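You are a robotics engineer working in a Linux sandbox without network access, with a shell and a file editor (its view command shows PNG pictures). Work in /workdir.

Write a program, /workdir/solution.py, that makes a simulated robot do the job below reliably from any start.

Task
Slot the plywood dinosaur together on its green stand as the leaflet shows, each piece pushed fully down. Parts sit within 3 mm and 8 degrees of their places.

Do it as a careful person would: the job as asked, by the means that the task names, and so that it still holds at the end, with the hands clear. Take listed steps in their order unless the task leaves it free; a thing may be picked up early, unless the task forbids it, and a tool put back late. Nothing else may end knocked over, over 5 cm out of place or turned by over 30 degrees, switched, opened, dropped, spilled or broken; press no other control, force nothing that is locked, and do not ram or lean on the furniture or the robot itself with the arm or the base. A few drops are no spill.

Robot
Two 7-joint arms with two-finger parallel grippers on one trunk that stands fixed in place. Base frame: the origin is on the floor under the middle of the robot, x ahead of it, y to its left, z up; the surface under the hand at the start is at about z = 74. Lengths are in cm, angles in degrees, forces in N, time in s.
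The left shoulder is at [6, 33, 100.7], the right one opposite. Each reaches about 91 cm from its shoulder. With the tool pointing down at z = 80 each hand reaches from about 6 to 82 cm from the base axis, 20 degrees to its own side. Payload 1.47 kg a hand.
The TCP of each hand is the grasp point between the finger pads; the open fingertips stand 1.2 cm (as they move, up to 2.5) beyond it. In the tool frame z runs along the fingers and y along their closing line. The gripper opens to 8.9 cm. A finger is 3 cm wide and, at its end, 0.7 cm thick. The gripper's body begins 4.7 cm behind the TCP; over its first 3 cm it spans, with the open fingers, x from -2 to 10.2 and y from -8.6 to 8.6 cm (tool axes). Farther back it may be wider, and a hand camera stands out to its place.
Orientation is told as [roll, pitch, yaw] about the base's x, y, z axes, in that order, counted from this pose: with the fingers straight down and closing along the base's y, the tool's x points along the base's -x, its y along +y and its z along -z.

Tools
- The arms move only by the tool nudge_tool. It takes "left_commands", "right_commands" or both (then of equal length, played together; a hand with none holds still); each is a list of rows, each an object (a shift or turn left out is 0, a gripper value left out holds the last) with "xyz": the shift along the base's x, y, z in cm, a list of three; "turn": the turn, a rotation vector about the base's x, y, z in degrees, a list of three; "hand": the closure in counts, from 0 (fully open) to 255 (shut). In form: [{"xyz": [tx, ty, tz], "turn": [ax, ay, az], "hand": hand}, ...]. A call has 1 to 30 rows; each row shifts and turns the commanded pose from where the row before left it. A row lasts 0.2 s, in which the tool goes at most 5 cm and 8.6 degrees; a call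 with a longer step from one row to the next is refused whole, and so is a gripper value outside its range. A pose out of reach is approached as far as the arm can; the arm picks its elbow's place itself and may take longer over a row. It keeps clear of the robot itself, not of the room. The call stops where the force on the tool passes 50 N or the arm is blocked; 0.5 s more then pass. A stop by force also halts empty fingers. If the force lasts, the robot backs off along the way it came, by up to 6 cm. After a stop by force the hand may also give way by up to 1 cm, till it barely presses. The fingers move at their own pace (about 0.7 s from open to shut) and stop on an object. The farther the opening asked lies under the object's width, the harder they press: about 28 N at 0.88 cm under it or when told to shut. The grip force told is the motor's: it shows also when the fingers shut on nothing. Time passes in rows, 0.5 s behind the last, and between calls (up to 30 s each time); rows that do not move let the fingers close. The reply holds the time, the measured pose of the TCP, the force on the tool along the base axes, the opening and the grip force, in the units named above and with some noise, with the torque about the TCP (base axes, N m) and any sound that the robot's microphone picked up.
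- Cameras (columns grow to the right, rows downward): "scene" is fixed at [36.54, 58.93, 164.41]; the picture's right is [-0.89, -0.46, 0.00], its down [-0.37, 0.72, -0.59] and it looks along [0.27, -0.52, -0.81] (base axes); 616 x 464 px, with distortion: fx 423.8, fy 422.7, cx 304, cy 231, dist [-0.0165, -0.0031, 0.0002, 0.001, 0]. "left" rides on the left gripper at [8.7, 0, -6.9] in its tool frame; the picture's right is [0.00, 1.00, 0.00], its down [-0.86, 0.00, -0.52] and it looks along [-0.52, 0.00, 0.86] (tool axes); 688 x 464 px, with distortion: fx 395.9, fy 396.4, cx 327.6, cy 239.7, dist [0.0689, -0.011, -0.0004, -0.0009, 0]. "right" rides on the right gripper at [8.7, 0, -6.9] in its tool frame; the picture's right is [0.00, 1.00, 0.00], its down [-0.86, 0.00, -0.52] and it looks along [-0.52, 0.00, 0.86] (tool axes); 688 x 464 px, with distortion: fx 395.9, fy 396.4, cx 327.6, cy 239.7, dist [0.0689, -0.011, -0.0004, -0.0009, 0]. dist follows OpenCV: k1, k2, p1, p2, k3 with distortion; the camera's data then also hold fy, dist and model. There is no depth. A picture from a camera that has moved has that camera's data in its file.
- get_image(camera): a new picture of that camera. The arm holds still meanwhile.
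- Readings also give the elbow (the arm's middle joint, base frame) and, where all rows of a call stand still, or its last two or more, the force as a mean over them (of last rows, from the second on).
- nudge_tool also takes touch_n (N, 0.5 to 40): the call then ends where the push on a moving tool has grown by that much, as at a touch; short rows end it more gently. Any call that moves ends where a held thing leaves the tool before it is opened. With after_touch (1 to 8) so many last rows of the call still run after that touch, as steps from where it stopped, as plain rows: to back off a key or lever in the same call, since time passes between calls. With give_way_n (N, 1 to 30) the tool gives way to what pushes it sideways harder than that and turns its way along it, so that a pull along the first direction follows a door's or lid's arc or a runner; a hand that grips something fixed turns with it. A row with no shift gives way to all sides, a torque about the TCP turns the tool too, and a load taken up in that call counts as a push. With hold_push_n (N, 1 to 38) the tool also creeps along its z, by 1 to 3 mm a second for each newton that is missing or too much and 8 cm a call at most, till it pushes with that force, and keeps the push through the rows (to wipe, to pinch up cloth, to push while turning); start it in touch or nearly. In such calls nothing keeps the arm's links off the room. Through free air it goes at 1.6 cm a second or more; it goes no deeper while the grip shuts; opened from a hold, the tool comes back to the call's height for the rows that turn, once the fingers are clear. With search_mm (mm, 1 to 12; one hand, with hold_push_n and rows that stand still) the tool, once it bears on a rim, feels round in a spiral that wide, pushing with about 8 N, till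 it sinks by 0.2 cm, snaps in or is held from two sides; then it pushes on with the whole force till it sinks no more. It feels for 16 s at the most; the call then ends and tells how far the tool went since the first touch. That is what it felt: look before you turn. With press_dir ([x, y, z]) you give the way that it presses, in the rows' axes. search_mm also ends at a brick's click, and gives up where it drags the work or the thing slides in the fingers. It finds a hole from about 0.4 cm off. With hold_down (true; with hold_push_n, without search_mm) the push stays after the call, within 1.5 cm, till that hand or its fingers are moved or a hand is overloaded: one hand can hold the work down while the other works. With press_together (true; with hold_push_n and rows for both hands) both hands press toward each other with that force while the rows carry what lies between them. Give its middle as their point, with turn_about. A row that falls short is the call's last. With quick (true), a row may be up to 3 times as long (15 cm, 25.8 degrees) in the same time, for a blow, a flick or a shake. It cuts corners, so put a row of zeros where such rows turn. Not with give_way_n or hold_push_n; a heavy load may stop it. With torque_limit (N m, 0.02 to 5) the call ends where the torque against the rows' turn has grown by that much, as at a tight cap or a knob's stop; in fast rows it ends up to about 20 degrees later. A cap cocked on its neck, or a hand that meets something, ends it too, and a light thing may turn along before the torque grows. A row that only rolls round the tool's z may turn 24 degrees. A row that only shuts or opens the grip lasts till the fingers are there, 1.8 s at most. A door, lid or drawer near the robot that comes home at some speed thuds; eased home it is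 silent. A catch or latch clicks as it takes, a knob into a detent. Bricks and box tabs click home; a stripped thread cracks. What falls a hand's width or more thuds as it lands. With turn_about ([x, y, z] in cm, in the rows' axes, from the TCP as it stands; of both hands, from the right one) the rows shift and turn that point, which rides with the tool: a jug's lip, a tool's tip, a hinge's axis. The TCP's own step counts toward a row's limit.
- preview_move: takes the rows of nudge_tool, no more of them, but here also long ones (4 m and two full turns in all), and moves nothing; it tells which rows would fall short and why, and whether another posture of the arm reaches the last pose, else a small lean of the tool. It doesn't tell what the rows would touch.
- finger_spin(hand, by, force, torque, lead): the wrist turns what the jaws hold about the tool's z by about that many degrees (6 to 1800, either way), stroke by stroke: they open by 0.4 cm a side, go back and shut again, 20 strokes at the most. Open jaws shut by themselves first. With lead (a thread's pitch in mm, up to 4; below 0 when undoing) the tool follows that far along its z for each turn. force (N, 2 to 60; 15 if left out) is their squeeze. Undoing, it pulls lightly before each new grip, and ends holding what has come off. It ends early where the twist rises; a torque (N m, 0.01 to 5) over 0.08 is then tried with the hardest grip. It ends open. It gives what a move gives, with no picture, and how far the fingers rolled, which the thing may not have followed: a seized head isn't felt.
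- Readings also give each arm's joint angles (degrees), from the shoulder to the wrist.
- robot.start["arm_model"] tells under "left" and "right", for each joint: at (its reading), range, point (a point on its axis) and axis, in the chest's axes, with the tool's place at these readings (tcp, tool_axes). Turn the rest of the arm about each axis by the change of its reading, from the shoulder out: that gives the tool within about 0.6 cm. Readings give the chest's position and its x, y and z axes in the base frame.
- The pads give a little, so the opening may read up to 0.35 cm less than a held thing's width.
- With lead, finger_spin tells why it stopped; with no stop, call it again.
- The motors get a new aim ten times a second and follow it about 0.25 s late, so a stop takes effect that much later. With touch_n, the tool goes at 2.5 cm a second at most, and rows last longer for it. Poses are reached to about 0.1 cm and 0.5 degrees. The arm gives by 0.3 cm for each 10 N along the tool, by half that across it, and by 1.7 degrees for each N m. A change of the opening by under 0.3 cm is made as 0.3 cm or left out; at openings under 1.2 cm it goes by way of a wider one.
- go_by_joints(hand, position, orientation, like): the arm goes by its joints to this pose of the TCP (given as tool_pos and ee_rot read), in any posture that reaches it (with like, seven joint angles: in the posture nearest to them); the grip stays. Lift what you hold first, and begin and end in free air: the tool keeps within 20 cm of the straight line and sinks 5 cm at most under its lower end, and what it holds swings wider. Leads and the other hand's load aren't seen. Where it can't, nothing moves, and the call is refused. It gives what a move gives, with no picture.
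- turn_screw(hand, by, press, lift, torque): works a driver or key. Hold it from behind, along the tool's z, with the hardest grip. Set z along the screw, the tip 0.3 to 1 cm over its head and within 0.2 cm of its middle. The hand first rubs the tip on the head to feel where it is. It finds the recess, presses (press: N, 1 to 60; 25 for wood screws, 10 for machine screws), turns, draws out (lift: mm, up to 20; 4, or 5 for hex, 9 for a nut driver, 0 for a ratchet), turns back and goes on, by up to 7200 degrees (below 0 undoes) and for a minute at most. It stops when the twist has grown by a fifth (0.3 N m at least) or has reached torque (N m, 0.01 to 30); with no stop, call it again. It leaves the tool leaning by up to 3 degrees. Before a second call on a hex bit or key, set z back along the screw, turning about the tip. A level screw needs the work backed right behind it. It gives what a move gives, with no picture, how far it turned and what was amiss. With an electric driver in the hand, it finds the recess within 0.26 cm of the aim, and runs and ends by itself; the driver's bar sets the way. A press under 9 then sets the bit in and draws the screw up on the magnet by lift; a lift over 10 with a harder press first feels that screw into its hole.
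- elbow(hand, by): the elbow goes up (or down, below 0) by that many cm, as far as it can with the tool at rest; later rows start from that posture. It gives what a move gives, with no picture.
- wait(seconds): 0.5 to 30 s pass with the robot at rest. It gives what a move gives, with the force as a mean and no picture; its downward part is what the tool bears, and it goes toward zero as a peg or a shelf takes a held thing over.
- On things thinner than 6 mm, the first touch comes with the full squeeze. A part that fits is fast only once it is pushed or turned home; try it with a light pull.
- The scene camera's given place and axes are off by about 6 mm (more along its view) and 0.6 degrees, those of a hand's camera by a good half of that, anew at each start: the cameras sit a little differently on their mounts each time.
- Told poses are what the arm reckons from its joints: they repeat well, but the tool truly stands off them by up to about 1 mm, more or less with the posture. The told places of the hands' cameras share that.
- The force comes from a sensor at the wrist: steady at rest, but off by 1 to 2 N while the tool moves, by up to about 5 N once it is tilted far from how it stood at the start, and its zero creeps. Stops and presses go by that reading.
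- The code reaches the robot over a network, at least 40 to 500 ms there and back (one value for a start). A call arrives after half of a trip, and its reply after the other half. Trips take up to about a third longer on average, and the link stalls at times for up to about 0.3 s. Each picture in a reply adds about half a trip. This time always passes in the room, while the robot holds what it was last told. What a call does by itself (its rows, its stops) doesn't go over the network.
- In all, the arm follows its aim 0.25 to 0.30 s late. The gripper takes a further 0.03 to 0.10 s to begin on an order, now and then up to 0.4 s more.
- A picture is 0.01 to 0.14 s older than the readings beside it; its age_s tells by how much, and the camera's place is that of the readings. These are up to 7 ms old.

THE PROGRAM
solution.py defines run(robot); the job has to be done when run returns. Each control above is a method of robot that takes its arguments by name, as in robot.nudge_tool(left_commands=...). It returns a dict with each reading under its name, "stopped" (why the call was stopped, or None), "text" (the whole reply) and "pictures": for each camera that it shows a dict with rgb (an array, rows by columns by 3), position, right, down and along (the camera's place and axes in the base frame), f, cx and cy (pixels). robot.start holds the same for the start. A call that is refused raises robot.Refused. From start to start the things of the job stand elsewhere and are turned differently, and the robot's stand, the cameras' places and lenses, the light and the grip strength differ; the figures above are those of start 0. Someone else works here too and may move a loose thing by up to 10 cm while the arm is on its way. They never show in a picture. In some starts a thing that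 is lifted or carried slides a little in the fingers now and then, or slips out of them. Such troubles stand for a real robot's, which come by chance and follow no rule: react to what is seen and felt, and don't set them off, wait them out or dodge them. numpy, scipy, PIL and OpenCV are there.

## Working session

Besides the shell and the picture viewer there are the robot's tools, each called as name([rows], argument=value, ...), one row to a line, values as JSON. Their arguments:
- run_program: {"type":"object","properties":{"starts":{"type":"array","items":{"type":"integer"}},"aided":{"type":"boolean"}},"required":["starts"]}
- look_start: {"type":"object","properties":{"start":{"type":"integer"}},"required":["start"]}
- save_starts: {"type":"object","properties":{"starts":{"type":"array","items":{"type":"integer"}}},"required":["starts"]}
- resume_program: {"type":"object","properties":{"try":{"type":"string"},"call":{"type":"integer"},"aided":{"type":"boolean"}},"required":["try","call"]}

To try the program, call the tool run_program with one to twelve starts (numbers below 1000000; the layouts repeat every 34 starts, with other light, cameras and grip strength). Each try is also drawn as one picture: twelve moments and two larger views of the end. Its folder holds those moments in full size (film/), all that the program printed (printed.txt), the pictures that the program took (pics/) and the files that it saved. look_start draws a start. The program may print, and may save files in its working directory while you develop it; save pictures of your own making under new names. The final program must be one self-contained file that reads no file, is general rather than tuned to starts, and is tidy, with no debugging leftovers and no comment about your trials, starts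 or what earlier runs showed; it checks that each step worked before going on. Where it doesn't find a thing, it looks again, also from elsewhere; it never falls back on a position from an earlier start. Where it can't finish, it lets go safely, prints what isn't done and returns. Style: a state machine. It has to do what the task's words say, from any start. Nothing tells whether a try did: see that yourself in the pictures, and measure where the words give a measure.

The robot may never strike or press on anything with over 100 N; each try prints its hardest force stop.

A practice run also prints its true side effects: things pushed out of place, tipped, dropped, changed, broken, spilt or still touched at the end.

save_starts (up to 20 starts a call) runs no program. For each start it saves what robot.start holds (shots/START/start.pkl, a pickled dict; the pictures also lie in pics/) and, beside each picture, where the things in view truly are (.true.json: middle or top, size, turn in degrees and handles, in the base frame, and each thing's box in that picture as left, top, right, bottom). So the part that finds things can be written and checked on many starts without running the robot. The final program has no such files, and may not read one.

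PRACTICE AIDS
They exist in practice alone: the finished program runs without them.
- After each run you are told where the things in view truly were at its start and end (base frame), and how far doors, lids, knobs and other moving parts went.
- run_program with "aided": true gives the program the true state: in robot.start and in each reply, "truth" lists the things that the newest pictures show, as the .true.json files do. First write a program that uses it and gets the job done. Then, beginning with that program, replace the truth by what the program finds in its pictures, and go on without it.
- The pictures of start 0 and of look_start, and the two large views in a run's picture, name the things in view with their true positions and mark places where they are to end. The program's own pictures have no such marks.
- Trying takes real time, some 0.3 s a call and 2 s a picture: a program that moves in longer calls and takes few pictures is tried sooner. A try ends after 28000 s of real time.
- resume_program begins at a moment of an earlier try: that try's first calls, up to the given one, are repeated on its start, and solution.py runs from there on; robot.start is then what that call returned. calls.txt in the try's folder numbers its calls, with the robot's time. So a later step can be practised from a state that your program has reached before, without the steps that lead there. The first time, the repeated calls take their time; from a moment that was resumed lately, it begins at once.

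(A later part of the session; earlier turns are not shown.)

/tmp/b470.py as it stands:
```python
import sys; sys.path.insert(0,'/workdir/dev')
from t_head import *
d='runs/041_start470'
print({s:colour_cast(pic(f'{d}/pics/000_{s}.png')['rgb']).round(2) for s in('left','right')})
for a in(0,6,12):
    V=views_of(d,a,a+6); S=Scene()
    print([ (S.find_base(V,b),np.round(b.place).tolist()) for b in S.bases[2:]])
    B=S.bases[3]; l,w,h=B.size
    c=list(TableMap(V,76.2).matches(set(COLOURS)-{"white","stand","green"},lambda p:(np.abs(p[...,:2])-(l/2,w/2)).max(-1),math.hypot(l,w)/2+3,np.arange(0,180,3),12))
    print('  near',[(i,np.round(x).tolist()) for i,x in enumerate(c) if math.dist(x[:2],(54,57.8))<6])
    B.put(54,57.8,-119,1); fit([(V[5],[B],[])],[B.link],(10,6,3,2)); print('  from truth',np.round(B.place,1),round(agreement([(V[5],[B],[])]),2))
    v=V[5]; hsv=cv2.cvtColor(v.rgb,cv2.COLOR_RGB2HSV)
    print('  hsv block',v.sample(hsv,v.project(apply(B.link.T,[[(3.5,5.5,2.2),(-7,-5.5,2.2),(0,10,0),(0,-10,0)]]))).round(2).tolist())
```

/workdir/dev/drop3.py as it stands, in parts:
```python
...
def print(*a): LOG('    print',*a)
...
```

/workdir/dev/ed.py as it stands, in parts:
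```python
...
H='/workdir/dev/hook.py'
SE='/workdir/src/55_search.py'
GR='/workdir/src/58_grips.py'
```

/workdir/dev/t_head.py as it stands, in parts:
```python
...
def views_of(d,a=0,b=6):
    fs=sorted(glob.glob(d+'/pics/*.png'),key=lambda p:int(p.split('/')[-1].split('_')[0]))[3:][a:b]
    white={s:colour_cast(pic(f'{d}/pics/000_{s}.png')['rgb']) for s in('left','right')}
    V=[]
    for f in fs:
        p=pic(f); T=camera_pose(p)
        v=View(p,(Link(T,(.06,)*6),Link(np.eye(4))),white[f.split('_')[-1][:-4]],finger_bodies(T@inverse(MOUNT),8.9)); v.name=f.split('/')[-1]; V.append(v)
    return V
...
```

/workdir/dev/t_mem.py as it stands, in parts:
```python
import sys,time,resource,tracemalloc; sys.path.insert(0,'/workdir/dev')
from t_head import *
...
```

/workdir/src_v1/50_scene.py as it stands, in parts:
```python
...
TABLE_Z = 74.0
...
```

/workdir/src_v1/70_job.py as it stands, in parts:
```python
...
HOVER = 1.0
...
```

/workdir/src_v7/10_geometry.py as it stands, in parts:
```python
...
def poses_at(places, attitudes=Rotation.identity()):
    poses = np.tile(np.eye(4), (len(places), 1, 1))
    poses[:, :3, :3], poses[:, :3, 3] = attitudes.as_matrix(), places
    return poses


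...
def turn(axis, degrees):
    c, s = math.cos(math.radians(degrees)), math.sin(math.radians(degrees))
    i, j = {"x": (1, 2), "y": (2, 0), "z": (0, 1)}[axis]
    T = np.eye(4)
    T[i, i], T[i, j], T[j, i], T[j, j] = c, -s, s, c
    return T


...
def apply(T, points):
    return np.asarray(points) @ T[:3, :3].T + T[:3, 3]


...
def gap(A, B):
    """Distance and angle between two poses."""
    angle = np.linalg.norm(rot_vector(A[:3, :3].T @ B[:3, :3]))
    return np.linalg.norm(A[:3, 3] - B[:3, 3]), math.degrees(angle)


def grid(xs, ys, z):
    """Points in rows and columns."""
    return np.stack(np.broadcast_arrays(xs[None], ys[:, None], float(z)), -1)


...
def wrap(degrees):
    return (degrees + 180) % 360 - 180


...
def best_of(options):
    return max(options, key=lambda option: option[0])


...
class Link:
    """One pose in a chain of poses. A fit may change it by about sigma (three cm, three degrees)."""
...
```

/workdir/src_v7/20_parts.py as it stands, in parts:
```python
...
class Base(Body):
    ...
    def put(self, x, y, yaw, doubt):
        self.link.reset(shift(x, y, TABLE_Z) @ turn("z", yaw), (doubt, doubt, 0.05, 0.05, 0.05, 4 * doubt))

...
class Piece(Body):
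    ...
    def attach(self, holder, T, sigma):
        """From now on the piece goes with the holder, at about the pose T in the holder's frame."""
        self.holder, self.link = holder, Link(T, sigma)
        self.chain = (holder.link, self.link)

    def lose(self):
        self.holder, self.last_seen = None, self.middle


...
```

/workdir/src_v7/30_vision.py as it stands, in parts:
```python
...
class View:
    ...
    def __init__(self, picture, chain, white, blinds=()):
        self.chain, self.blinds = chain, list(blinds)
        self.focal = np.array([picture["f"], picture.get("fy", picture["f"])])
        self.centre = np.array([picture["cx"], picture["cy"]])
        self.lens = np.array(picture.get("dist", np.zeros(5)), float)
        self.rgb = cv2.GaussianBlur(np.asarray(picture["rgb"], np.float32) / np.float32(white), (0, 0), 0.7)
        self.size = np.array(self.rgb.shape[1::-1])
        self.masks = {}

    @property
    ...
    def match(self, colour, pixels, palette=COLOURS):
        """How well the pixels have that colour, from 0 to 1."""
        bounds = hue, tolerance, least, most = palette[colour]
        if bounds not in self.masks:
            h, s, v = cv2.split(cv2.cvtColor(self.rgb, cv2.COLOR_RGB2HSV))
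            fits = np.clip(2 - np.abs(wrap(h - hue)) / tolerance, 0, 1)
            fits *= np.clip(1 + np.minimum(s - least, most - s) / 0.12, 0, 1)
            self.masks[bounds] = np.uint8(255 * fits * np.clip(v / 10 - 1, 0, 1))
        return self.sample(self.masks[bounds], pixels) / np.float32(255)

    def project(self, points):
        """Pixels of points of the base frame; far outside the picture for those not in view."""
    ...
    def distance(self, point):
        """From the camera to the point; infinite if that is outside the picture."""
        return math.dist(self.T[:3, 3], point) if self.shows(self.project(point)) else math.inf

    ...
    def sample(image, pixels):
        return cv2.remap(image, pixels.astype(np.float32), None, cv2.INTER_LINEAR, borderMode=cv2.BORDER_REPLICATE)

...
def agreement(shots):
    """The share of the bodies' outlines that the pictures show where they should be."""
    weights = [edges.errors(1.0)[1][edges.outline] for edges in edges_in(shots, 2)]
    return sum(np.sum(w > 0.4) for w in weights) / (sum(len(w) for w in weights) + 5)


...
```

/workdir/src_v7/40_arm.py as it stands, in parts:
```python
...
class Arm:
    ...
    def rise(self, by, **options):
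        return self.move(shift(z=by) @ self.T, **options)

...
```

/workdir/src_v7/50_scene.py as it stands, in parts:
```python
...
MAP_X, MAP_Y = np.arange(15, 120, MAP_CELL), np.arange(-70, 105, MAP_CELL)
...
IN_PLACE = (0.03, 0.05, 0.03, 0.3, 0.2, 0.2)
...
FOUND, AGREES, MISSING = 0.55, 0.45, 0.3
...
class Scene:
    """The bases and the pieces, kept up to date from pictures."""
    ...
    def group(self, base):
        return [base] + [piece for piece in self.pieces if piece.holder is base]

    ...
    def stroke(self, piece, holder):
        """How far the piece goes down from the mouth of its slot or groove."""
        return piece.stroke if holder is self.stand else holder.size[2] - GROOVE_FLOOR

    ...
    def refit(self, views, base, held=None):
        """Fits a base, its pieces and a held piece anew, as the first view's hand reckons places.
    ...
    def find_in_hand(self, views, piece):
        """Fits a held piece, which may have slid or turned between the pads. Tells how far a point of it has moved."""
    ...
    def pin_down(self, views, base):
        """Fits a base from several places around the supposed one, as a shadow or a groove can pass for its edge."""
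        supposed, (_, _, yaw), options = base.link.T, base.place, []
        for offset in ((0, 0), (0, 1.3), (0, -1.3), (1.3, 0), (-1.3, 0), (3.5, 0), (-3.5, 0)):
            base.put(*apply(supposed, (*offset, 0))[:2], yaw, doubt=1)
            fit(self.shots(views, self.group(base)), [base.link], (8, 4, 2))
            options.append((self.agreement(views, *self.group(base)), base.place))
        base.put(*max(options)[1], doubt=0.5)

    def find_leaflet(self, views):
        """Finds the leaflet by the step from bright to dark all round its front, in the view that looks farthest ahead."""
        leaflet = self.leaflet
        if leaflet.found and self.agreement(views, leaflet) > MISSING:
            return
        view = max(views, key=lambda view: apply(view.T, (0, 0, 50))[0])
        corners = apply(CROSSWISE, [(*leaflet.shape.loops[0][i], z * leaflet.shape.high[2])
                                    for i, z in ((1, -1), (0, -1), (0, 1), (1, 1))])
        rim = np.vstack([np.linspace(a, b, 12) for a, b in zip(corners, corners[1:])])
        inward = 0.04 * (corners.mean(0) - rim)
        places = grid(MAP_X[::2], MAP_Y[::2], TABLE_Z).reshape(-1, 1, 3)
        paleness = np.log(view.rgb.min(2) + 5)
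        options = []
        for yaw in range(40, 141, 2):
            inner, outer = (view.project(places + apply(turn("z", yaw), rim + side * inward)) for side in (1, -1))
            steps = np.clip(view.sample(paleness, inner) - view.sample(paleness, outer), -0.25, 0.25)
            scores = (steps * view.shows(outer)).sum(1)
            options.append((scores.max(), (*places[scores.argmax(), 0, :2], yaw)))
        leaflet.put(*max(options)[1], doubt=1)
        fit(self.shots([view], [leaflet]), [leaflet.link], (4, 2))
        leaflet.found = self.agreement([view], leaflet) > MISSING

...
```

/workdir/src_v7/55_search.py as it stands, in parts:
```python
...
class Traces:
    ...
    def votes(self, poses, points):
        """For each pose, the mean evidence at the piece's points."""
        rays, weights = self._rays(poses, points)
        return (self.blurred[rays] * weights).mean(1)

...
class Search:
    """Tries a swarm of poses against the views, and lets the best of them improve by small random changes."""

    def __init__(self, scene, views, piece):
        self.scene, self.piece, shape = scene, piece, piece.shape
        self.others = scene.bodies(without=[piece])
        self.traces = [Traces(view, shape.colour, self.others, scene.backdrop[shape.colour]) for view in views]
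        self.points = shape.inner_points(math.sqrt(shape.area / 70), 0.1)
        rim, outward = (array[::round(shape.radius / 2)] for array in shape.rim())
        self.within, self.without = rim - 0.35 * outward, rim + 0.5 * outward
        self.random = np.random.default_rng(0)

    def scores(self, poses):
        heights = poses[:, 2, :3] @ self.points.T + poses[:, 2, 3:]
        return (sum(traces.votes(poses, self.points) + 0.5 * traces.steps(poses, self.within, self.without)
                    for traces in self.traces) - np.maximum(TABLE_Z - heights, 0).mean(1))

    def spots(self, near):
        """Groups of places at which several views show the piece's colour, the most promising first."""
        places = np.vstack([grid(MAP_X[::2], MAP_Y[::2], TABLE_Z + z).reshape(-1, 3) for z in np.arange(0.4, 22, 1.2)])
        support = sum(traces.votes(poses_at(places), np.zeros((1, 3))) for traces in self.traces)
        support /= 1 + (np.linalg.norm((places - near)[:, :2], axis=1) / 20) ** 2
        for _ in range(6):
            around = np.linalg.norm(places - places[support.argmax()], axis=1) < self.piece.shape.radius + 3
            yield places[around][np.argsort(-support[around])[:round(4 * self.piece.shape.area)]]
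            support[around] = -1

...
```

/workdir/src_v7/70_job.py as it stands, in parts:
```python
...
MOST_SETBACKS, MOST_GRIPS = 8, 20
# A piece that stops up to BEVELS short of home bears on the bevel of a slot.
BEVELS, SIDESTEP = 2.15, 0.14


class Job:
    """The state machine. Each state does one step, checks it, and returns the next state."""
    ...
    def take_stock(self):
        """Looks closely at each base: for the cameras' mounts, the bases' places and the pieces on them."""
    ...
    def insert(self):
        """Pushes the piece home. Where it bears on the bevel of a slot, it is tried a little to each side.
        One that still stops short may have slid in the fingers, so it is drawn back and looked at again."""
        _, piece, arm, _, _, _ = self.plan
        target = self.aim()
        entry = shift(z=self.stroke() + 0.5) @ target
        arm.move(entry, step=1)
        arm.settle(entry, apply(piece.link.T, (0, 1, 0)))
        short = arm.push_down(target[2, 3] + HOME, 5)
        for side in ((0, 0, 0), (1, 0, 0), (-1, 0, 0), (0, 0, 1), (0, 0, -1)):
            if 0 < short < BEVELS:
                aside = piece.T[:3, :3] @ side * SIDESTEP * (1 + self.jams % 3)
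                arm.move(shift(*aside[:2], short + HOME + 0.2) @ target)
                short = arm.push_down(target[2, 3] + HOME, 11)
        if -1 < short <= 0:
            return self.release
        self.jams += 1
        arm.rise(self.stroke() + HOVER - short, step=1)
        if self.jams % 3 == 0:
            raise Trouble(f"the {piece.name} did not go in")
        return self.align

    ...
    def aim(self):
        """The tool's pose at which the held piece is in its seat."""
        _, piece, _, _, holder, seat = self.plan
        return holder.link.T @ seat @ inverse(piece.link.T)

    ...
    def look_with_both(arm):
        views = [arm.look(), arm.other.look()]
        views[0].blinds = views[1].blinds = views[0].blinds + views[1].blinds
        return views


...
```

```bash
cd /workdir && cat dev/high.py dev/slide.py; ls runs | sed 's/_start.*//' | uniq -c | tail -20 | tr '\n' ' '; echo; sed -n 284,312p runs/041_start474/calls.txt | cut -c1-260; grep -l "HIGH" runs/*/log.txt
```

```text
DONE=set()
_ins2=Job.insert
def insert(j):
    _,p,arm,_,holder,_=j.plan
    if p not in DONE and holder is j.scene.stand and p.name in('hind legs','teal rib','yellow rib','purple rib','horns'):
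        DONE.add(p); T=pose(p.T[:3,0]*.28)@j.aim(); arm.move(shift(z=j.stroke()+.5)@T,step=1)
        LOG('    NOTE LEFT HIGH',p.name,round(arm.push_down(T[2,3],4),2)); return j.release
    return _ins2(j)
insert.__name__='insert'
Job.insert=insert
import random
RND=random.Random(); DONE=set()
_ins2=Job.insert
def insert(j):
    p=j.plan.piece
    if p not in DONE and j.plan.holder is j.scene.stand:
        DONE.add(p); a=RND.choice((-1,1))*RND.uniform(.5,7); dx=RND.uniform(-.3,.3); dz=RND.uniform(-.2,.5)
        p.attach(p.holder,shift(dx,0,dz+2)@turn('y',a)@shift(z=-2)@p.link.T,IN_HAND); LOG('    NOTE SLIDE',p.name,round(a,1),round(dx,2),round(dz,2))
    return _ins2(j)
insert.__name__='insert'
Job.insert=insert
      8 023       6 024       6 025      10 026       1 027       1 028       6 029      10 030       1 031       3 032       8 033       2 034       3 035      12 036      12 037       2 038       1 039       1 040      12 041       1 042 
284 444.3 s nudge_tool
285 447.3 s go_by_joints
286 447.4 s get_image
287 449.6 s go_by_joints
288 449.7 s get_image
289 452.7 s go_by_joints
290 452.7 s get_image
291 454.9 s go_by_joints
292 454.9 s get_image
293 457.6 s go_by_joints
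294 457.7 s get_image
295 460.2 s go_by_joints
296 460.3 s get_image
297 463.8 s go_by_joints
298 464.7 s nudge_tool
299 464.8 s get_image
300 465.6 s nudge_tool
301 468.6 s go_by_joints
302 469.6 s nudge_tool
303 469.6 s get_image
304 470.5 s nudge_tool
305 472.4 s go_by_joints
306 472.5 s get_image
307 476.2 s go_by_joints
308 476.2 s get_image
309 478.0 s go_by_joints
310 478.9 s nudge_tool
311 479.0 s get_image
312 479.8 s nudge_tool
runs/034_start437/log.txt
runs/034_start442/log.txt
```

```bash
cd /workdir && python3 - <<'E'
import glob,re,collections
import numpy as np
rows=[]
for f in sorted(glob.glob('runs/0[234]*/log.txt')):
    for l in open(f):
        if 'INSERT' in l and 'shorts' in l:
            s=[float(x) for x in re.findall(r'-?\d+\.\d*',l[l.index('shorts'):])]
            rows.append((f.split('/')[1],l.split('[')[0].replace('INSERT','').strip(),s))
print(len(rows))
print(collections.Counter(len(s) for _,_,s in rows))
for d,n,s in rows:
    if any(0.27<x<1.3 for x in s) and len(s)>1: print(d,n,s[:12])
E
```

```text
974
Counter({1: 819, 2: 91, 3: 21, 7: 15, 4: 8, 6: 6, 8: 6, 5: 6, 9: 2})
021_start24 horns [1.41, 1.28, 1.34, 1.24, 1.21, 1.24]
021_start24 horns [1.45, 1.35, 1.35, 1.3, 1.21, 1.34]
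024_start350 green rib [1.27, 0.02]
025_start343 hind legs [0.49, 0.47, 0.49, 0.48, 0.46, 0.45, 0.57, 0.41]
025_start356 purple rib [0.59, 0.58, 0.46, 0.49, 0.42, 0.34, 0.36, 0.42]
025_start359 red rib [1.27, -0.14]
025_start360 red rib [1.27, -0.06]
026_start392 blue rib [1.29, 0.04]
029_start402 horns [1.21, -0.09]
030_start19 teal rib [1.41, 1.2]
030_start20 purple rib [0.34, 0.15]
030_start431 teal rib [1.46, 1.15]
032_start19 purple rib [1.51, 1.42, 1.35, 1.22, 0.91, -0.36]
032_start19 horns [1.43, 1.4, 1.25, 1.21, 1.12, 1.01, 1.06]
032_start426 backbone [0.29, 0.17]
032_start426 orange rib [1.32, 1.32, 0.3, -0.29]
032_start426 red rib [1.27, 0.55, 0.53, -0.1]
032_start426 teal rib [1.23, 1.24, 1.2, 1.21, 1.22, 1.23, 1.19]
032_start426 yellow rib [1.08, 0.94, 1.06, -0.47]
032_start426 purple rib [1.23, 1.18, 1.18, 1.17, 1.18, 1.17, 1.0]
032_start426 horns [1.23, 1.2, 1.2, 1.17, 1.14, 1.09, 1.16]
032_start431 orange rib [1.29, 1.29, 1.28, 1.34, 1.27, 1.28, 1.31]
032_start431 teal rib [1.34, 1.34, 1.34, 1.33, 1.3, 1.29, 1.3]
032_start431 pink rib [0.48, 0.46, 0.37, 0.25]
032_start431 purple rib [1.39, 1.27, 1.3, 1.24, -0.14]
032_start431 blue rib [1.31, 0.47, 0.34, 0.34, 0.02]
032_start431 horns [1.34, 1.31, 1.15, 0.85, 0.97, 0.92, 0.81, 0.84]
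033_start436 red rib [1.27, -0.01]
033_start439 hind legs [2.25, 0.69, 0.69, 0.74, 0.62, 0.66, 0.68, 0.68]
034_start442 red rib [1.28, -0.04]
035_start434 yellow rib [0.9, 0.89, 0.86, 0.89, 0.58, 0.56, 0.33, 0.31, 0.17]
```

```bash
cd /workdir && grep -n -A14 "LEFT HIGH" runs/034_start437/log.txt | grep -v "#" | cut -c1-170 | head -50; for x in "025_start343 hind" "025_start356 purple" "033_start439 hind" "035_start434 yellow"; do set -- $x; echo "== $x"; grep -B26 -A9 "INSERT $2.*NOTE" runs/$1/log.txt | grep -v "# [0-9]" | cut -c1-170 | head -26; done
```

```text
63:    NOTE LEFT HIGH hind legs 1.72
64-[97 159s] release
65-    refit ['100_left', '101_right'] stand 0.9 [-0.01 -0.04  0.02  0.02 -0.01 -0.01] ('cam', ([-0.1 , -0.08, -0.13,  0.06, -0.12,  0.01]))
66-    seen [0.95]
67-[101 162s] choose
68-  PLAN green rib left block cost 2.9 w0.6 at [0.1 9.7] dir [ 0.2 -1.   0. ]
69-[101 162s] pick
70-    refit ['107_left'] block 0.96 [-0.02  0.01 -0.    0.   -0.02  0.09]
71-    grasp left 0.6 0.59 [0.4, 0.2, -0.1] lean 10
72-[115 180s] carry
73-    refit ['119_left'] block 0.92 [-0.01  0.01 -0.01  0.01  0.   -0.04]
74-[119 186s] align
75-    refit ['123_left', '124_right'] block 0.94 [-0.01 -0.01  0.01  0.02 -0.    0.04] ('cam', ([-0.11, -0.04, -0.02,  0.04, -0.1 ,  0.02]))
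76-    refit_piece ['123_left', '124_right'] [(0.88), (0.96)] [ 0.11  0.08 -0.01 -0.01  0.06  1.77]
77-    refit_piece ['123_left', '124_right'] [(0.88), (0.96)] [ 0.01 -0.   -0.    0.02  0.    0.08]
--
169:    NOTE LEFT HIGH teal rib 1.57
170-[240 356s] release
171-   !!! TILTED 241 {'name': 'dinosaur rib', 'centre': [67.4, 25.4, 80.3], 'size': [0.6, 9.4, 10.4], 'yaw': -97.0, 'tilt': 130, 'foot_top_z': [73.4, 87.3]}
172-    refit ['243_left', '244_right'] stand 0.84 [-0.02 -0.04 -0.01 -0.   -0.01  0.02] ('cam', ([-0.13, -0.08, -0.02,  0.04, -0.16,  0.  ]))
173-    seen [0.28] NOTE missing teal rib
174-  TROUBLE the teal rib is not seen in its seat
175-      arms [(([ 65.21,  25.69, 100.7 , 177.91, -11.77,  15.6 ]), [4.3, 15.7, 3.0, 93.3, -0.4, 61.0, -0.3], 1.28), (([  56.57,    6.98,  106.88, -100.89,  -63.68,  -77
176-[244 359s] withdraw
177-[247 364s] survey
178-[262 382s] take_stock
179-    find_leaflet True [93.66 25.56 97.36] 0.89
180-    seen [0.76 0.86 0.93 0.95 0.91 0.92 0.96 0.95 0.91 0.93 0.95 0.89]
181-    mounts [([ 0.4 , -0.2 ,  0.13, -0.03,  0.1 , -0.13]), ([-0.15, -0.21, -0.09, -0.17, -0.23,  0.  ])] [([ 65.86,  30.2 , -97.54]), ([44.72, 26.64, 86.72]), ([ 65.05
182-[304 436s] choose
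183-[304 436s] search
== 025_start343 hind
    refit_piece ['189_right', '190_left'] [(0.65), (0.92)] [ 0.17 -0.16 -0.    0.21  0.17  1.44]
    refit_piece ['189_right', '190_left'] [(0.67), (0.91)] [ 0.01 -0.   -0.    0.02  0.05  0.02]
    refit_piece ['189_right', '190_left'] [(0.67), (0.91)] [ 0.    0.   -0.    0.01  0.01 -0.  ]
    NOTE in_hand search 0.8 vs [(0.67), (0.91)]
    refit ['189_right', '190_left'] block 0.92 [-0.    0.   -0.09  0.02 -0.02 -0.  ] ('cam', ([ 0.08, -0.05, -0.03,  0.03,  0.07, -0.05]))
      held [(0.67), (0.92)] [-0.06  0.05  0.01  0.18  0.23 -0.27]
[190 440s] insert
    INSERT hind legs [ 0.04  0.12 -0.01 -0.27  0.17  0.11] shorts [0.12] 
[193 449s] release
    refit ['196_right', '197_left'] block 0.91 [-0.02 -0.04 -0.07  0.01 -0.02 -0.03] ('cam', ([ 0.09, -0.01, -0.01,  0.03,  0.1 , -0.05]))
    seen [0.9]
[197 452s] choose
  PLAN hind legs left stand cost 0.5 w0.6 at [ 0.1 11.8] dir [ 0.3 -1.   0. ]
[197 452s] pick
    refit ['204_left'] block 0.93 [-0.05  0.05 -0.07  0.01 -0.    0.05]
    grasp left 0.6 0.6 [0.3, -0.4, -0.7] lean 15
[211 480s] carry
    refit ['215_left'] stand 0.86 [0.02 0.   0.01 0.   0.   0.07]
[215 485s] align
    refit ['221_left', '222_right'] stand 0.9 [ 0.02  0.01  0.01  0.01  0.01 -0.01] ('cam', ([ 0.  ,  0.05, -0.03, -0.06,  0.  ,  0.  ]))
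    refit_piece ['221_left', '222_right'] [(0.87), (0.95)] [ 0.01  0.14 -0.01  0.07  0.14 -0.17]
    refit_piece ['221_left', '222_right'] [(0.87), (0.95)] [ 0.    0.   -0.01  0.05  0.03 -0.  ]
    refit_piece ['221_left', '222_right'] [(0.87), (0.95)] [ 0.    0.   -0.01  0.04 -0.   -0.  ]
    refit ['221_left', '222_right'] stand 0.9 [0.   0.   0.01 0.01 0.01 0.01] ('cam', ([ 0.01,  0.05, -0.03, -0.06, -0.  ,  0.01]))
      held [(0.87), (0.95)] [-0.02 -0.02 -0.01  0.05  0.16 -0.01]
[222 496s] insert
== 025_start356 purple
    refit ['830_left', '831_right'] stand 0.93 [-0.03 -0.02 -0.01 -0.01  0.01  0.01] ('cam', ([-0.  , -0.02, -0.02, -0.  , -0.  ,  0.  ]))
    refit_piece ['830_left', '831_right'] [(0.81), (0.9)] [-0.02 -0.02  0.01  0.08 -0.01 -0.08]
    refit_piece ['830_left', '831_right'] [(0.81), (0.9)] [-0.    0.   -0.    0.04  0.02 -0.01]
    refit_piece ['830_left', '831_right'] [(0.81), (0.9)] [ 0.   -0.   -0.    0.03  0.02  0.01]
    refit ['830_left', '831_right'] stand 0.94 [ 0.    0.   -0.01 -0.01  0.01  0.  ] ('cam', ([ 0.  , -0.01, -0.02,  0.  , -0.01,  0.  ]))
      held [(0.81), (0.9)] [-0.01  0.01  0.01  0.08 -0.02 -0.19]
[831 1438s] insert
    INSERT pink rib [ 0.08 -0.33  0.14 -0.02  0.25 -0.26] shorts [-0.32] 
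[833 1446s] release
    refit ['836_left', '837_right'] stand 0.94 [ 0.01 -0.    0.   -0.01  0.01  0.04] ('cam', ([-0.  , -0.01, -0.02,  0.  ,  0.  ,  0.  ]))
    seen [0.94]
[837 1448s] choose
  PLAN purple rib left stand cost 3.2 w0.6 at [-0.1  7. ] dir [-0.3 -1.  -0. ]
[837 1448s] pick
    refit ['843_left'] block 0.89 [-0.    0.03 -0.05 -0.   -0.01 -0.  ]
    grasp left 0.6 0.59 [0.7, 0.0, 1.2] lean 15
[847 1470s] carry
    refit ['851_left'] stand 0.93 [ 0.02  0.02 -0.   -0.02  0.    0.02]
[851 1476s] align
    refit ['855_left', '856_right'] stand 0.94 [ 0.    0.   -0.01 -0.01  0.01 -0.03] ('cam', ([ 0.03,  0.03, -0.01, -0.03,  0.  , -0.03]))
    refit_piece ['855_left', '856_right'] [(0.84), (0.9)] [ 0.02  0.04 -0.01 -0.16 -0.07  0.35]
    refit_piece ['855_left', '856_right'] [(0.84), (0.9)] [-0.    0.    0.   -0.05 -0.01  0.02]
    refit_piece ['855_left', '856_right'] [(0.84), (0.9)] [-0.    0.    0.   -0.03 -0.   -0.  ]
    refit ['855_left', '856_right'] stand 0.94 [ 0.   -0.   -0.01 -0.01  0.01  0.  ] ('cam', ([ 0.03,  0.03, -0.02, -0.03,  0.  , -0.03]))
      held [(0.84), (0.9)] [ 0.   -0.02 -0.01 -0.16 -0.06 -0.06]
[856 1482s] insert
== 033_start439 hind
    PROUD release front [0.88 1.   0.01 0.89 1.   0.01 0.55 0.21 0.01]
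[80 179s] choose
  PLAN hind legs left stand cost 0.8 w0.6 at [ 0.2 11.8] dir [ 0.3 -0.9  0. ]
[80 179s] pick
    refit ['086_left'] block 0.94 [-0.04  0.04 -0.02  0.   -0.    0.  ]
    grasp left 0.6 0.61 [-0.2, -0.7, 0.4] lean 20
[90 200s] carry
    refit ['094_left'] stand 0.84 [ 0.02  0.02  0.01  0.    0.   -0.04]
[94 205s] align
    refit ['099_left', '100_right'] stand 0.84 [ 0.   -0.   -0.    0.01  0.02 -0.03] ('cam', ([-0.  ,  0.  , -0.01, -0.03, -0.01, -0.01]))
    refit_piece ['099_left', '100_right'] [(0.86), (0.94)] [ 0.03 -0.46 -0.01 -0.07  0.08 -0.32]
    refit_piece ['099_left', '100_right'] [(0.86), (0.93)] [ 0.   -0.02 -0.    0.02  0.01  0.04]
    refit_piece ['099_left', '100_right'] [(0.86), (0.94)] [ 0.   -0.   -0.    0.01 -0.    0.01]
    refit ['099_left', '100_right'] stand 0.84 [ 0.   -0.   -0.    0.01  0.02  0.  ] ('cam', ([-0.  ,  0.01, -0.02, -0.03, -0.01, -0.01]))
      held [(0.84), (0.94)] [-0.01  0.06 -0.01 -0.05  0.13  0.1 ]
[100 213s] insert
      push entry [ 0.05  2.31 -0.04  0.21 -0.1   0.22] F [0.06 0.3  0.8 ] M [ 0.07  0.05 -0.04]
      push 5 [ 0.05  2.26  0.03  0.11 -0.14  0.22] F [-0.05  0.3   1.  ] M [ 0.07  0.07 -0.07]
      push 11 [-0.03  0.69  0.03  0.02 -0.07 -0.18] F [0.05 1.   1.  ] M [ 0.05  0.06 -0.04]
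      push 11 [-0.06  0.69  0.03  0.02 -0.07 -0.28] F [0.16 0.8  0.81] M [ 0.03  0.04 -0.01]
      push 11 [ 0.15  0.74  0.03 -0.26  0.02  0.02] F [0.15 0.   1.11] M [ 0.02  0.06 -0.04]
      push 11 [-0.01  0.63 -0.02  0.11  0.06  0.62] F [-0.35  1.3   0.98] M [0.07 0.05 0.02]
      push 11 [-0.    0.67 -0.    0.12  0.16  0.32] F [0.37 1.2  0.72] M [0.08 0.03 0.08]
      push 11 [-0.06  0.68  0.07  0.02 -0.07 -0.18] F [0.48 0.9  0.52] M [0.12 0.07 0.08]
      push 11 [-0.07  0.68  0.02 -0.26 -0.08 -0.28] F [0.44 0.6  1.42] M [-0.02  0.09 -0.  ]
      push back [-0.03  4.98 -0.18  0.02 -0.17  0.12] F [ 0.17 -0.2   0.71] M [ 0.09  0.03 -0.05]
== 035_start434 yellow
[801 1910s] choose
  PLAN yellow rib left stand cost 0.2 w0.6 at [ 0.1 10.1] dir [ 0.2 -1.   0. ]
[801 1910s] pick
    refit ['808_left'] batten 0.96 [ 0.17 -0.05  0.    0.   -0.    0.01]
    grasp left 0.6 0.59 [0.7, 0.7, -0.2] lean 10
[813 1936s] carry
    refit ['817_left'] stand 0.88 [ 0.    0.01 -0.01  0.    0.   -0.07]
[817 1942s] align
    refit ['822_left', '823_right'] stand 0.9 [ 0.03 -0.02  0.02 -0.01  0.02  0.04] ('cam', ([-0.08,  0.03,  0.05, -0.02, -0.04, -0.06]))
    refit_piece ['822_left', '823_right'] [(0.89), (0.92)] [ 0.05  0.09  0.01  0.03 -0.    0.01]
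    refit_piece ['822_left', '823_right'] [(0.89), (0.92)] [ 0.    0.    0.   -0.01  0.02 -0.  ]
    refit_piece ['822_left', '823_right'] [(0.89), (0.92)] [-0.    0.    0.   -0.01  0.01 -0.01]
    refit ['822_left', '823_right'] stand 0.9 [-0.    0.    0.02 -0.02  0.02  0.  ] ('cam', ([-0.08,  0.03,  0.04, -0.02, -0.04, -0.06]))
      held [(0.89), (0.92)] [-0.03 -0.05  0.01  0.04  0.01  0.04]
[823 1952s] insert
      push entry [ 0.03  4.7  -0.    0.02  0.27  0.16] F [ 0.83 -0.5  -0.53] M [-0.1  -0.01 -0.13]
   !!! TILTED 825 {'name': 'dinosaur rib', 'centre': [63.1, 21.1, 81.1], 'size': [0.6, 10.8, 11.3], 'yaw': -83.0, 'tilt': 141, 'foot_top_z': [73.3, 88.9]}
      push 5 [0.03 0.9  0.03 0.02 0.27 0.06] F [ 0.01  0.2  -0.61] M [-0.13 -0.02 -0.16]
      push 5 [0.04 0.89 0.05 0.02 0.27 0.06] F [-0.21  0.2  -0.68] M [-0.14 -0.02 -0.13]
      push 11 [ 0.04  0.86  0.03 -0.18 -0.37  0.26] F [-0.37  0.8  -0.45] M [-0.14 -0.01 -0.12]
      push 11 [0.34 0.9  0.01 0.02 0.07 0.46] F [-0.03  0.3  -0.2 ] M [-0.07 -0.01 -0.15]
      push 11 [-0.2   0.58 -0.05  0.31  0.02 -0.14] F [ 1.42  0.9  -0.62] M [-0.1  -0.02  0.08]
      push 11 [-0.23  0.56 -0.06  0.21  0.   -0.24] F [ 1.52  1.   -0.64] M [-0.11 -0.01  0.03]
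      push 11 [ 0.01  0.33  0.11  0.02 -0.13  0.16] F [ 0.63  0.3  -0.5 ] M [-0.12 -0.02 -0.07]
      push 11 [-0.12  0.31  0.06  0.21 -0.1  -0.54] F [ 0.5   0.7  -0.68] M [-0.1  -0.01 -0.08]
      push 11 [ 0.08  0.18 -0.1  -0.08  0.05  0.36] F [ 0.43  0.1  -0.47] M [-0.11 -0.01 -0.1 ]
```

```bash
cd /workdir && for x in "025_start343 hind" "025_start356 purple" "033_start439 hind"; do set -- $x; echo "== $x"; grep -m1 -A22 "INSERT $2.*NOTE" runs/$1/log.txt | grep -v "# [0-9]" | cut -c1-150 | head -13; done; grep -A25 "^\[100 213s\] insert" runs/033_start439/log.txt | grep "#" | cut -c1-300
```

```text
== 025_start343 hind
    INSERT hind legs [-0.31  4.82 -0.05  0.14 -0.02  0.02] shorts [0.49 0.47 0.49 0.48 0.46 0.45 0.57 0.41] NOTE
[239 529s] align
    refit ['245_left', '246_right'] stand 0.9 [-0.01 -0.02  0.    0.01  0.02 -0.1 ] ('cam', ([ 0.01,  0.03, -0.03, -0.06, -0.  , -0.01]))
    refit_piece ['245_left', '246_right'] [(0.88), (0.95)] [ 0.13 -0.35 -0.01  0.06  0.15  0.51]
    refit_piece ['245_left', '246_right'] [(0.88), (0.95)] [ 0.   -0.01 -0.01  0.03  0.03  0.04]
    refit_piece ['245_left', '246_right'] [(0.88), (0.95)] [ 0.   -0.   -0.    0.02  0.    0.01]
    refit ['245_left', '246_right'] stand 0.9 [0.   0.   0.   0.01 0.02 0.  ] ('cam', ([ 0.01,  0.03, -0.05, -0.06,  0.  , -0.01]))
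      held [(0.85), (0.95)] [-0.01 -0.02 -0.01  0.07  0.26 -0.01]
[246 538s] insert
    INSERT hind legs [ 0.01  0.05  0.03 -0.06  0.23 -0.15] shorts [0.05] 
[249 545s] release
    refit ['252_left', '253_right'] stand 0.94 [-0.03 -0.02  0.02  0.02  0.02 -0.  ] ('cam', ([-0.01,  0.01, -0.03, -0.05, -0.01, -0.  ]))
    seen [0.96]
== 025_start356 purple
    INSERT purple rib [-0.43  7.11 -0.36  0.33 -0.23 -0.71] shorts [0.59 0.58 0.46 0.49 0.42 0.34 0.36 0.42] NOTE
[876 1512s] align
    refit ['880_left', '881_right'] stand 0.93 [-0.02 -0.01 -0.01 -0.   -0.   -0.05] ('cam', ([-0.01,  0.02, -0.  , -0.03, -0.01,  0.  ]))
    refit_piece ['880_left', '881_right'] [(0.85), (0.88)] [ 0.17 -0.45  0.07  0.08  0.47  1.44]
    refit_piece ['880_left', '881_right'] [(0.82), (0.88)] [ 0.01 -0.03  0.02 -0.25  0.2  -0.02]
    refit_piece ['880_left', '881_right'] [(0.82), (0.88)] [ 0.   -0.01  0.01 -0.23  0.15  0.  ]
    refit ['880_left', '881_right'] stand 0.93 [ 0.   -0.   -0.01 -0.   -0.    0.  ] ('cam', ([-0.01,  0.03, -0.02, -0.03, -0.01,  0.01]))
      held [(0.79), (0.88)] [ 0.01 -0.    0.06 -0.04  0.4   0.07]
[881 1517s] insert
    INSERT purple rib [-0.05 -0.07 -0.03 -0.04  0.11 -0.02] shorts [-0.07] 
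[885 1526s] release
    refit ['888_left', '889_right'] stand 0.92 [ 0.01  0.01  0.   -0.01  0.01  0.  ] ('cam', ([-0.01,  0.02, -0.02, -0.04,  0.  , -0.  ]))
    seen [0.9]
== 033_start439 hind
    INSERT hind legs [-0.03  4.98 -0.18  0.02 -0.17  0.12] shorts [2.25 0.69 0.69 0.74 0.62 0.66 0.68 0.68] NOTE
[115 242s] align
    refit ['121_left', '122_right'] stand 0.88 [0.   0.   0.   0.01 0.01 0.01] ('cam', ([ 0.01, -0.01, -0.  , -0.01,  0.01,  0.01]))
    refit_piece ['121_left', '122_right'] [(0.84), (0.93)] [ 0.07 -0.53 -0.   -0.01 -0.03 -0.67]
    refit_piece ['121_left', '122_right'] [(0.86), (0.92)] [ 0.01 -0.07  0.   -0.02 -0.06 -0.13]
    refit_piece ['121_left', '122_right'] [(0.86), (0.92)] [ 0.   -0.    0.   -0.01 -0.02 -0.  ]
    NOTE slid hind legs 0.7 err 0
    refit ['121_left', '122_right'] stand 0.88 [0.   0.   0.   0.01 0.01 0.  ] ('cam', ([ 0.01, -0.01, -0.01, -0.01,  0.01,  0.01]))
      held [(0.84), (0.93)] [-0.    0.05 -0.01 -0.09  0.05  0.14]
[122 249s] insert
      push entry [ 0.02  2.26 -0.05 -0.01 -0.06 -0.25] F [ 0.18 -0.2   0.51] M [ 0.07  0.03 -0.04]
      push 5 [ 0.04  0.03  0.04 -0.01 -0.06 -0.25] F [-0.12  0.5   0.49] M [ 0.07  0.03 -0.02]
    INSERT hind legs [ 0.04  0.03  0.04 -0.01 -0.06 -0.25] shorts [0.03] 
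```

```bash
cd /workdir && ls runs/041_start474/pics/*.png | sed 's/.*\///; s/.png//; s/_left/L/; s/_right/R/' | sort -n | tr '\n' ' '; cp -r src src_v7_backup 2>/dev/null; diff -r src src_v7 && rm -r src_v7_backup
```

```text
000L 000R 000_scene 007R 010R 013L 016L 018L 020L 023L 025L 028L 030L 033L 035L 038L 040L 043L 045L 047L 050L 054R 056R 059R 061R 067L 077L 083L 084R 090L 091R 099R 110R 115R 116L 123R 124L 131L 140L 146L 147R 154L 155R 161L 173L 177L 178R 185L 186R 192L 202L 206L 207R 215L 216R 223L 235L 239L 240R 259L 260R 267L 268R 273L 282L 286L 287R 306L 307R 311L 313L 314R 315L 316L 317R 322R 324R 326R 328R 331R 333R 336R 340R 343R 345R 348R 353R 357R 360R 363R 367R 373L 377L 378R 386L 387R 395L 397L 398R 403R 405R 407R 409R 412R 414R 417R 421R 425R 428R 431R 443R 446R 449R 453R 458L 459L 462L 463R 468R 470R 472R 474R 476R 479R 483R 487R 491R 493R 496R 500R 503R 506R 510R 516L 517L 519L 520R 525R 527R 529R 531R 533R 535R 539R 543R 546R 548R 551R 555R 559R 562R 565R 570R 575L 580L 581R 591L 592R 600L 611L 615L 616R 626L 627R 634R 642R 648R 649L 656R 657L 665L 679L 684L 685R 690L 691R 697R 706R 711R 712L 718R 719L 725L 742R 744R 748L 750L 752L 754L 757L 760L 763L 767L 771L 774L 778L 781L 783L 785L 787L 789L 793R 796R 799R 803R 810L 822R 824R 828L 830L 832L 834L 836L 838L 841L 845L 849L 853L 856L 860L 863L 865L 867L 869L 873R 876R 879R 883R 889L 892L 895L 899L 908L 917L 919L 920R 927R 928L 931R 932L 940R 945R 946L 952R 953L 959L 967L 973L 974R 981L 982R 988R 996R 1002R 1003L 1008R 1009L 1016L 1025L 1030L 1031R 1038L 1039R 1045L 1055L 1059L 1060R 1067L 1068R 1075R 1083R 1089R 1090L 1095R 1096L 1103L 1115L 1120L 1121R 1127L 1129R 1134L 1136L 1138L 1140L 
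```

```bash
cd /workdir && export OMP_NUM_THREADS=1 OPENBLAS_NUM_THREADS=1; cat > dev/t_resurvey.py <<'E'
import sys; sys.path.insert(0,'/workdir/dev')
from t_head import *
np.set_printoptions(precision=2,suppress=True,linewidth=200)
d='runs/041_start474'
fs=sorted(glob.glob(d+'/pics/*.png'),key=lambda p:int(p.split('/')[-1].split('_')[0]))[3:]; N=[int(f.split('/')[-1].split('_')[0]) for f in fs]
me={s:Link(np.eye(4),(.25,)*6) for s in('left','right')}
def get(*ns):
    V=[views_of(d,N.index(n),N.index(n)+1)[0] for n in ns]
    for v in V: v.chain=(v.chain[0],me[v.name.split('_')[1][:-4]])
    return V
def between(a,b): return [n for n in N if a<=n<=b]
J=Job.__new__(Job); J.scene=S=Scene(); J.arms=[types.SimpleNamespace(mount_error=me[s]) for s in me]
def show(tag): print(f'{tag:14s}',*[np.array(b.place) for b in S.bases],flush=True)
_pin=Scene.pin_down
def pin(s,v,b): p=np.array(b.place); _pin(s,v,b); print('   pin',b.name,len(v),p,'->',np.array(b.place),round(s.agreement(v,*s.group(b)),2))
Scene.pin_down=pin
def survey(wide,close):
    W=iter([[v] for v in get(*wide)]+[[]]*6); J.look_at=lambda *a:next(W)
    J.survey(); show('survey'); C=get(*close)
    def aimed(v,p): return np.linalg.norm(v.project(p)-v.centre)<45 and abs(v.distance(p)-36)<5
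    J.look_around=lambda p:[v for v in C if aimed(v,p)]
    J.take_stock(); show('stock')
survey(between(7,20),between(23,61))
for p in S.pieces[:6]: p.attach(S.stand,p.goal,IN_PLACE)
S.pieces[6].lose(); J.load=lambda:S.pieces[6]
survey(between(322,333),between(336,367))
survey(between(403,414),between(417,453))
E
python3 dev/t_resurvey.py
```

```text
survey         [  71.33   19.48 -103.87] [48.41 16.9  80.42] [70.97 52.24 69.44] [ 73.5  -13.38 -75.81]
   pin stand 4 [  70.87   19.67 -104.12] -> [  70.87   19.67 -104.12] 0.99
   pin batten 4 [47.81 16.98 80.34] -> [47.81 16.97 80.34] 0.87
   pin block 4 [70.39 52.31 69.35] -> [70.39 52.31 69.36] 0.72
   pin block 4 [ 73.13 -13.49 -75.61] -> [ 73.12 -13.49 -75.6 ] 0.77
stock          [  70.86   19.68 -104.19] [47.76 17.01 80.31] [70.38 52.34 69.29] [ 73.1  -13.49 -75.57]
survey         [  70.86   19.68 -104.19] [47.76 17.01 80.31] [70.38 52.34 69.29] [ 73.1  -13.49 -75.57]
   pin stand 2 [  70.85   19.67 -104.23] -> [  70.81   19.58 -104.03] 0.47
   pin batten 4 [47.72 17.03 80.24] -> [47.72 17.03 80.24] 0.99
   pin block 0 [70.38 52.3  69.29] -> [71.62 55.57 69.29] 0.0
   pin block 4 [ 73.06 -13.51 -75.62] -> [ 73.06 -13.51 -75.64] 0.95
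stock          [  70.82   19.65 -104.17] [47.7  17.02 80.23] [71.57 55.49 69.29] [ 73.04 -13.53 -75.63]
survey         [  70.82   19.65 -104.17] [47.7  17.02 80.23] [71.57 55.49 69.29] [ 73.04 -13.53 -75.63]
   pin stand 2 [  70.82   19.65 -104.21] -> [  70.82   19.63 -104.29] 0.62
   pin batten 3 [47.71 17.03 80.23] -> [47.71 17.03 80.23] 0.99
   pin block 0 [71.62 55.5  69.13] -> [72.86 58.77 69.13] 0.0
   pin block 4 [ 73.04 -13.51 -75.64] -> [ 73.04 -13.51 -75.64] 0.95
stock          [  70.79   19.65 -104.15] [47.67 17.04 80.21] [72.82 58.8  69.14] [ 73.02 -13.52 -75.66]
```

```bash
cd /workdir && export OMP_NUM_THREADS=1 OPENBLAS_NUM_THREADS=1; python3 - <<'E'
import re
def sub(f,a,b):
    s=open(f).read(); assert s.count(a)==1,(f,a,s.count(a)); open(f,'w').write(s.replace(a,b))
# pin_down
sub('src/50_scene.py','''            options.append((self.agreement(views, *self.group(base)), base.place))
        base.put(*max(options)[1], doubt=0.5)''','''            options.append((self.agreement(views, *self.group(base)) - 0.02 * any(offset), base.place))
        base.put(*best_of(options)[1], doubt=0.5)''')
# masks
sub('src/30_vision.py','''        self.masks = {}
''','')
sub('src/30_vision.py','''        bounds = hue, tolerance, least, most = palette[colour]
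        if bounds not in self.masks:
            h, s, v = cv2.split(cv2.cvtColor(self.rgb, cv2.COLOR_RGB2HSV))
            fits = np.clip(2 - np.abs(wrap(h - hue)) / tolerance, 0, 1)
            fits *= np.clip(1 + np.minimum(s - least, most - s) / 0.12, 0, 1)
            self.masks[bounds] = np.uint8(255 * fits * np.clip(v / 10 - 1, 0, 1))
        return self.sample(self.masks[bounds], pixels) / np.float32(255)
''','''        hue, tolerance, least, most = palette[colour]
        h, s, v = cv2.split(cv2.cvtColor(self.sample(self.rgb, pixels), cv2.COLOR_RGB2HSV))
        return (np.clip(2 - np.abs(wrap(h - hue)) / tolerance, 0, 1)
                * np.clip(1 + np.minimum(s - least, most - s) / 0.12, 0, 1) * np.clip(v / 10 - 1, 0, 1))
''')
# leaflet
sub('src/50_scene.py','''        for yaw in range(40, 141, 2):
            inner, outer = (view.project(places + apply(turn("z", yaw), rim + side * inward)) for side in (1, -1))
''','''        for yaw, places in itertools.product(range(40, 141, 2), np.array_split(everywhere, 12)):
            inner, outer = (view.project(places + apply(turn("z", yaw), rim + side * inward)) for side in (1, -1))
''')
sub('src/50_scene.py','''        places = grid(MAP_X[::2], MAP_Y[::2], TABLE_Z).reshape(-1, 1, 3)
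''','''        everywhere = grid(MAP_X[::2], MAP_Y[::2], TABLE_Z).reshape(-1, 1, 3)
''')
# search
sub('src/55_search.py','''    def scores(self, poses):
''','''    def scores(self, poses):
        if len(poses) > self.BATCH:
            return np.append(self.scores(poses[:self.BATCH]), self.scores(poses[self.BATCH:]))
''')
sub('src/55_search.py','''improve by small random changes."""

''','''improve by small random changes."""

    BATCH = 2000

''')
sub('src/55_search.py','''        places = np.vstack([grid(MAP_X[::2], MAP_Y[::2], TABLE_Z + z).reshape(-1, 3) for z in np.arange(0.4, 22, 1.2)])
        support = sum(traces.votes(poses_at(places), np.zeros((1, 3))) for traces in self.traces)
''','''        levels = [grid(MAP_X[::2], MAP_Y[::2], TABLE_Z + z).reshape(-1, 3) for z in np.arange(0.4, 22, 1.2)]
        places = np.vstack(levels)
        support = np.hstack([sum(traces.votes(poses, np.zeros((1, 3))) for traces in self.traces)
                             for poses in map(poses_at, levels)])
''')
# insert
sub('src/70_job.py','''# A piece that stops up to BEVELS short of home bears on the bevel of a slot.
BEVELS, SIDESTEP = 2.15, 0.14
''','''# A piece that stops between ENGAGED and BEVELS short of home bears on the bevel of a slot.
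ENGAGED, BEVELS, SIDESTEP = 0.7, 2.15, 0.14
''')
sub('src/70_job.py','''        """Pushes the piece home. Where it bears on the bevel of a slot, it is tried a little to each side.
        One that still stops short may have slid in the fingers, so it is drawn back and looked at again."""
''','''        """Pushes the piece home. Where it bears on the bevel of a slot, it is tried a little to each side."""
''')
sub('src/70_job.py','''            if 0 < short < BEVELS:
''','''            if ENGAGED * any(side) < short < BEVELS:
''')
sub('src/70_job.py','''        if -1 < short <= 0:
            return self.release
        self.jams += 1
        arm.rise(self.stroke() + HOVER - short, step=1)
''','''        return self.release if -1 < short <= 0 else self.check_depth

    def check_depth(self):
        """The hand has stopped off its aim, but the piece may have slid in the fingers. One that is seen deep in its
        slot is let go, as a pull could lift the backbone with it. Any other is drawn back for a new try."""
        _, piece, arm, _, holder, seat = self.plan
        way_back = self.stroke() + HOVER + (self.aim() - arm.T)[2, 3]
        views = self.look_with_both(arm)
        self.scene.refit(views, holder)
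        self.scene.find_in_hand(views, piece)
        off, askew = gap(piece.T, holder.link.T @ seat)
        if off < ENGAGED and askew < 4 and self.scene.agreement(views, piece) > AGREES:
            return self.release
        self.jams += 1
        arm.rise(way_back, step=1)
''')
E
python3 dev/t_mem.py; python3 dev/t_resurvey.py | grep -v "   pin [sb][ta]"; python3 /tmp/b470.py
```

```text
import         0.0s now 0 peak 0 maxrss 103
views          0.6s now 90 peak 97 maxrss 194
find_base      7.3s now 90 peak 153 maxrss 249
fit            2.7s now 90 peak 102 maxrss 249
leaflet        4.5s now 90 peak 102 maxrss 249
stored        19.6s now 90 peak 92 maxrss 249
fit            7.9s now 90 peak 101 maxrss 249
backdrop       1.6s now 91 peak 134 maxrss 249
[]
again          9.2s now 91 peak 102 maxrss 249
traces         4.6s now 112 peak 135 maxrss 254
search        88.1s now 99 peak 151 maxrss 265
0.7932131495227995 [68.71895894 41.77684123 82.51120805]
survey         [71.33 19.49 76.13] [48.41 16.9  80.43] [  70.97   52.24 -110.54] [ 73.5  -13.38 104.19]
   pin block 4 [  70.39   52.31 -110.64] -> [  70.39   52.31 -110.64] 0.71
   pin block 4 [ 73.13 -13.49 104.39] -> [ 73.12 -13.49 104.4 ] 0.77
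stock          [  70.86   19.68 -104.19] [47.76 17.01 80.32] [  70.38   52.34 -110.71] [ 73.1  -13.49 104.43]
survey         [  70.86   19.68 -104.19] [47.76 17.01 80.32] [  70.38   52.34 -110.71] [ 73.1  -13.49 104.43]
   pin block 0 [  70.38   52.3  -110.71] -> [  70.38   52.3  -110.71] 0.0
   pin block 4 [ 73.06 -13.51 104.38] -> [ 73.06 -13.51 104.36] 0.95
stock          [  70.83   19.65 -104.18] [47.7  17.03 80.22] [  70.37   52.3  -110.76] [ 73.04 -13.53 104.37]
survey         [  70.83   19.65 -104.18] [47.7  17.03 80.22] [  70.37   52.3  -110.76] [ 73.04 -13.53 104.37]
   pin block 0 [  70.43   52.31 -110.86] -> [  70.43   52.31 -110.86] 0.0
   pin block 4 [ 73.04 -13.51 104.35] -> [ 73.04 -13.51 104.36] 0.95
stock          [  70.8    19.65 -104.15] [47.68 17.05 80.21] [  70.37   52.33 -110.81] [ 73.02 -13.51 104.33]
{'left': array([1.11, 0.99, 0.89]), 'right': array([0.98, 1.02, 1.  ])}
[(np.True_, [55.0, -6.0, 96.0]), (np.True_, [54.0, 58.0, 61.0])]
  near [(3, [54.0, 58.0, 63.0]), (8, [53.0, 54.0, 102.0])]
  from truth [  53.8   58.2 -118.8] 0.7
  hsv block [[[31.020000457763672, 0.6000000238418579, 76.52999877929688], [28.989999771118164, 0.7699999809265137, 66.54000091552734], [25.139999389648438, 0.03999999910593033, 75.41999816894531], [33.220001220703125, 0.3799999952316284, 53.25]]]
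[(np.True_, [55.0, -6.0, -84.0]), (np.True_, [54.0, 58.0, -119.0])]
  near [(2, [54.0, 58.0, 63.0]), (10, [53.0, 54.0, 102.0])]
  from truth [  53.6   58.2 -118.9] 0.66
  hsv block [[[30.329999923706055, 0.6000000238418579, 68.16999816894531], [28.920000076293945, 0.7900000214576721, 62.470001220703125], [13.5, 0.03999999910593033, 70.52999877929688], [33.02000045776367, 0.38999998569488525, 49.7400016784668]]]
[(np.True_, [55.0, -6.0, -84.0]), (np.True_, [54.0, 58.0, -119.0])]
  near [(2, [54.0, 58.0, 63.0])]
  from truth [  53.9   58.2 -118.8] 0.67
  hsv block [[[31.309999465942383, 0.6200000047683716, 76.08000183105469], [28.920000076293945, 0.7699999809265137, 64.72000122070312], [21.209999084472656, 0.03999999910593033, 75.5999984741211], [33.470001220703125, 0.3799999952316284, 52.849998474121094]]]
```

```bash
cd /workdir && ls dev | tr '\n' ' '; echo; ls runs/041_start470 | head; ls runs/041_start470/pics | head -8; ls runs | wc -l; for d in runs/*; do [ -f $d/pics/000_left.png ] && echo $d; done | wc -l; df -h /workdir | tail -1; grep -l "find_base" dev/*.py
```

```text
base.py cal1.py cal2.py cal3.py chk.py chk2.py col2.py colors.py drop1.py drop2.py drop3.py drop4.py drop5.py dumps.py ed.py ev.py ex1.py ex2.py ex3.py ex4.py ex5.py ex6.py ex7.py fk2.py fs.py high.py hook.py ins1.py ins2.py l2.py layouts.py lib.py mkset.py mont.py mount30.pkl proud.py proudstat.py r2.py reach.py rect.py resume_lean.py shorts.py slide.py st.py stats.py stop2.py sum.py t2.py t3.py t_474.py t_base.py t_col.py t_edge.py t_find.py t_gather.py t_head.py t_leaf.py t_lean.py t_lean2.py t_lost.py t_mem.py t_plan.py t_rescue.py t_resurvey.py t_search.py t_why.py x_probe.py 
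calls.txt
film
film.png
pics
printed.txt
solution.py
000_left.json
000_left.png
000_right.json
000_right.png
000_scene.json
000_scene.png
008_right.json
008_right.png
156
52
/dev/vda        252G  6.3G   75G   8% /
dev/hook.py
dev/t_base.py
dev/t_find.py
dev/t_lean.py
dev/t_lean2.py
dev/t_mem.py
```

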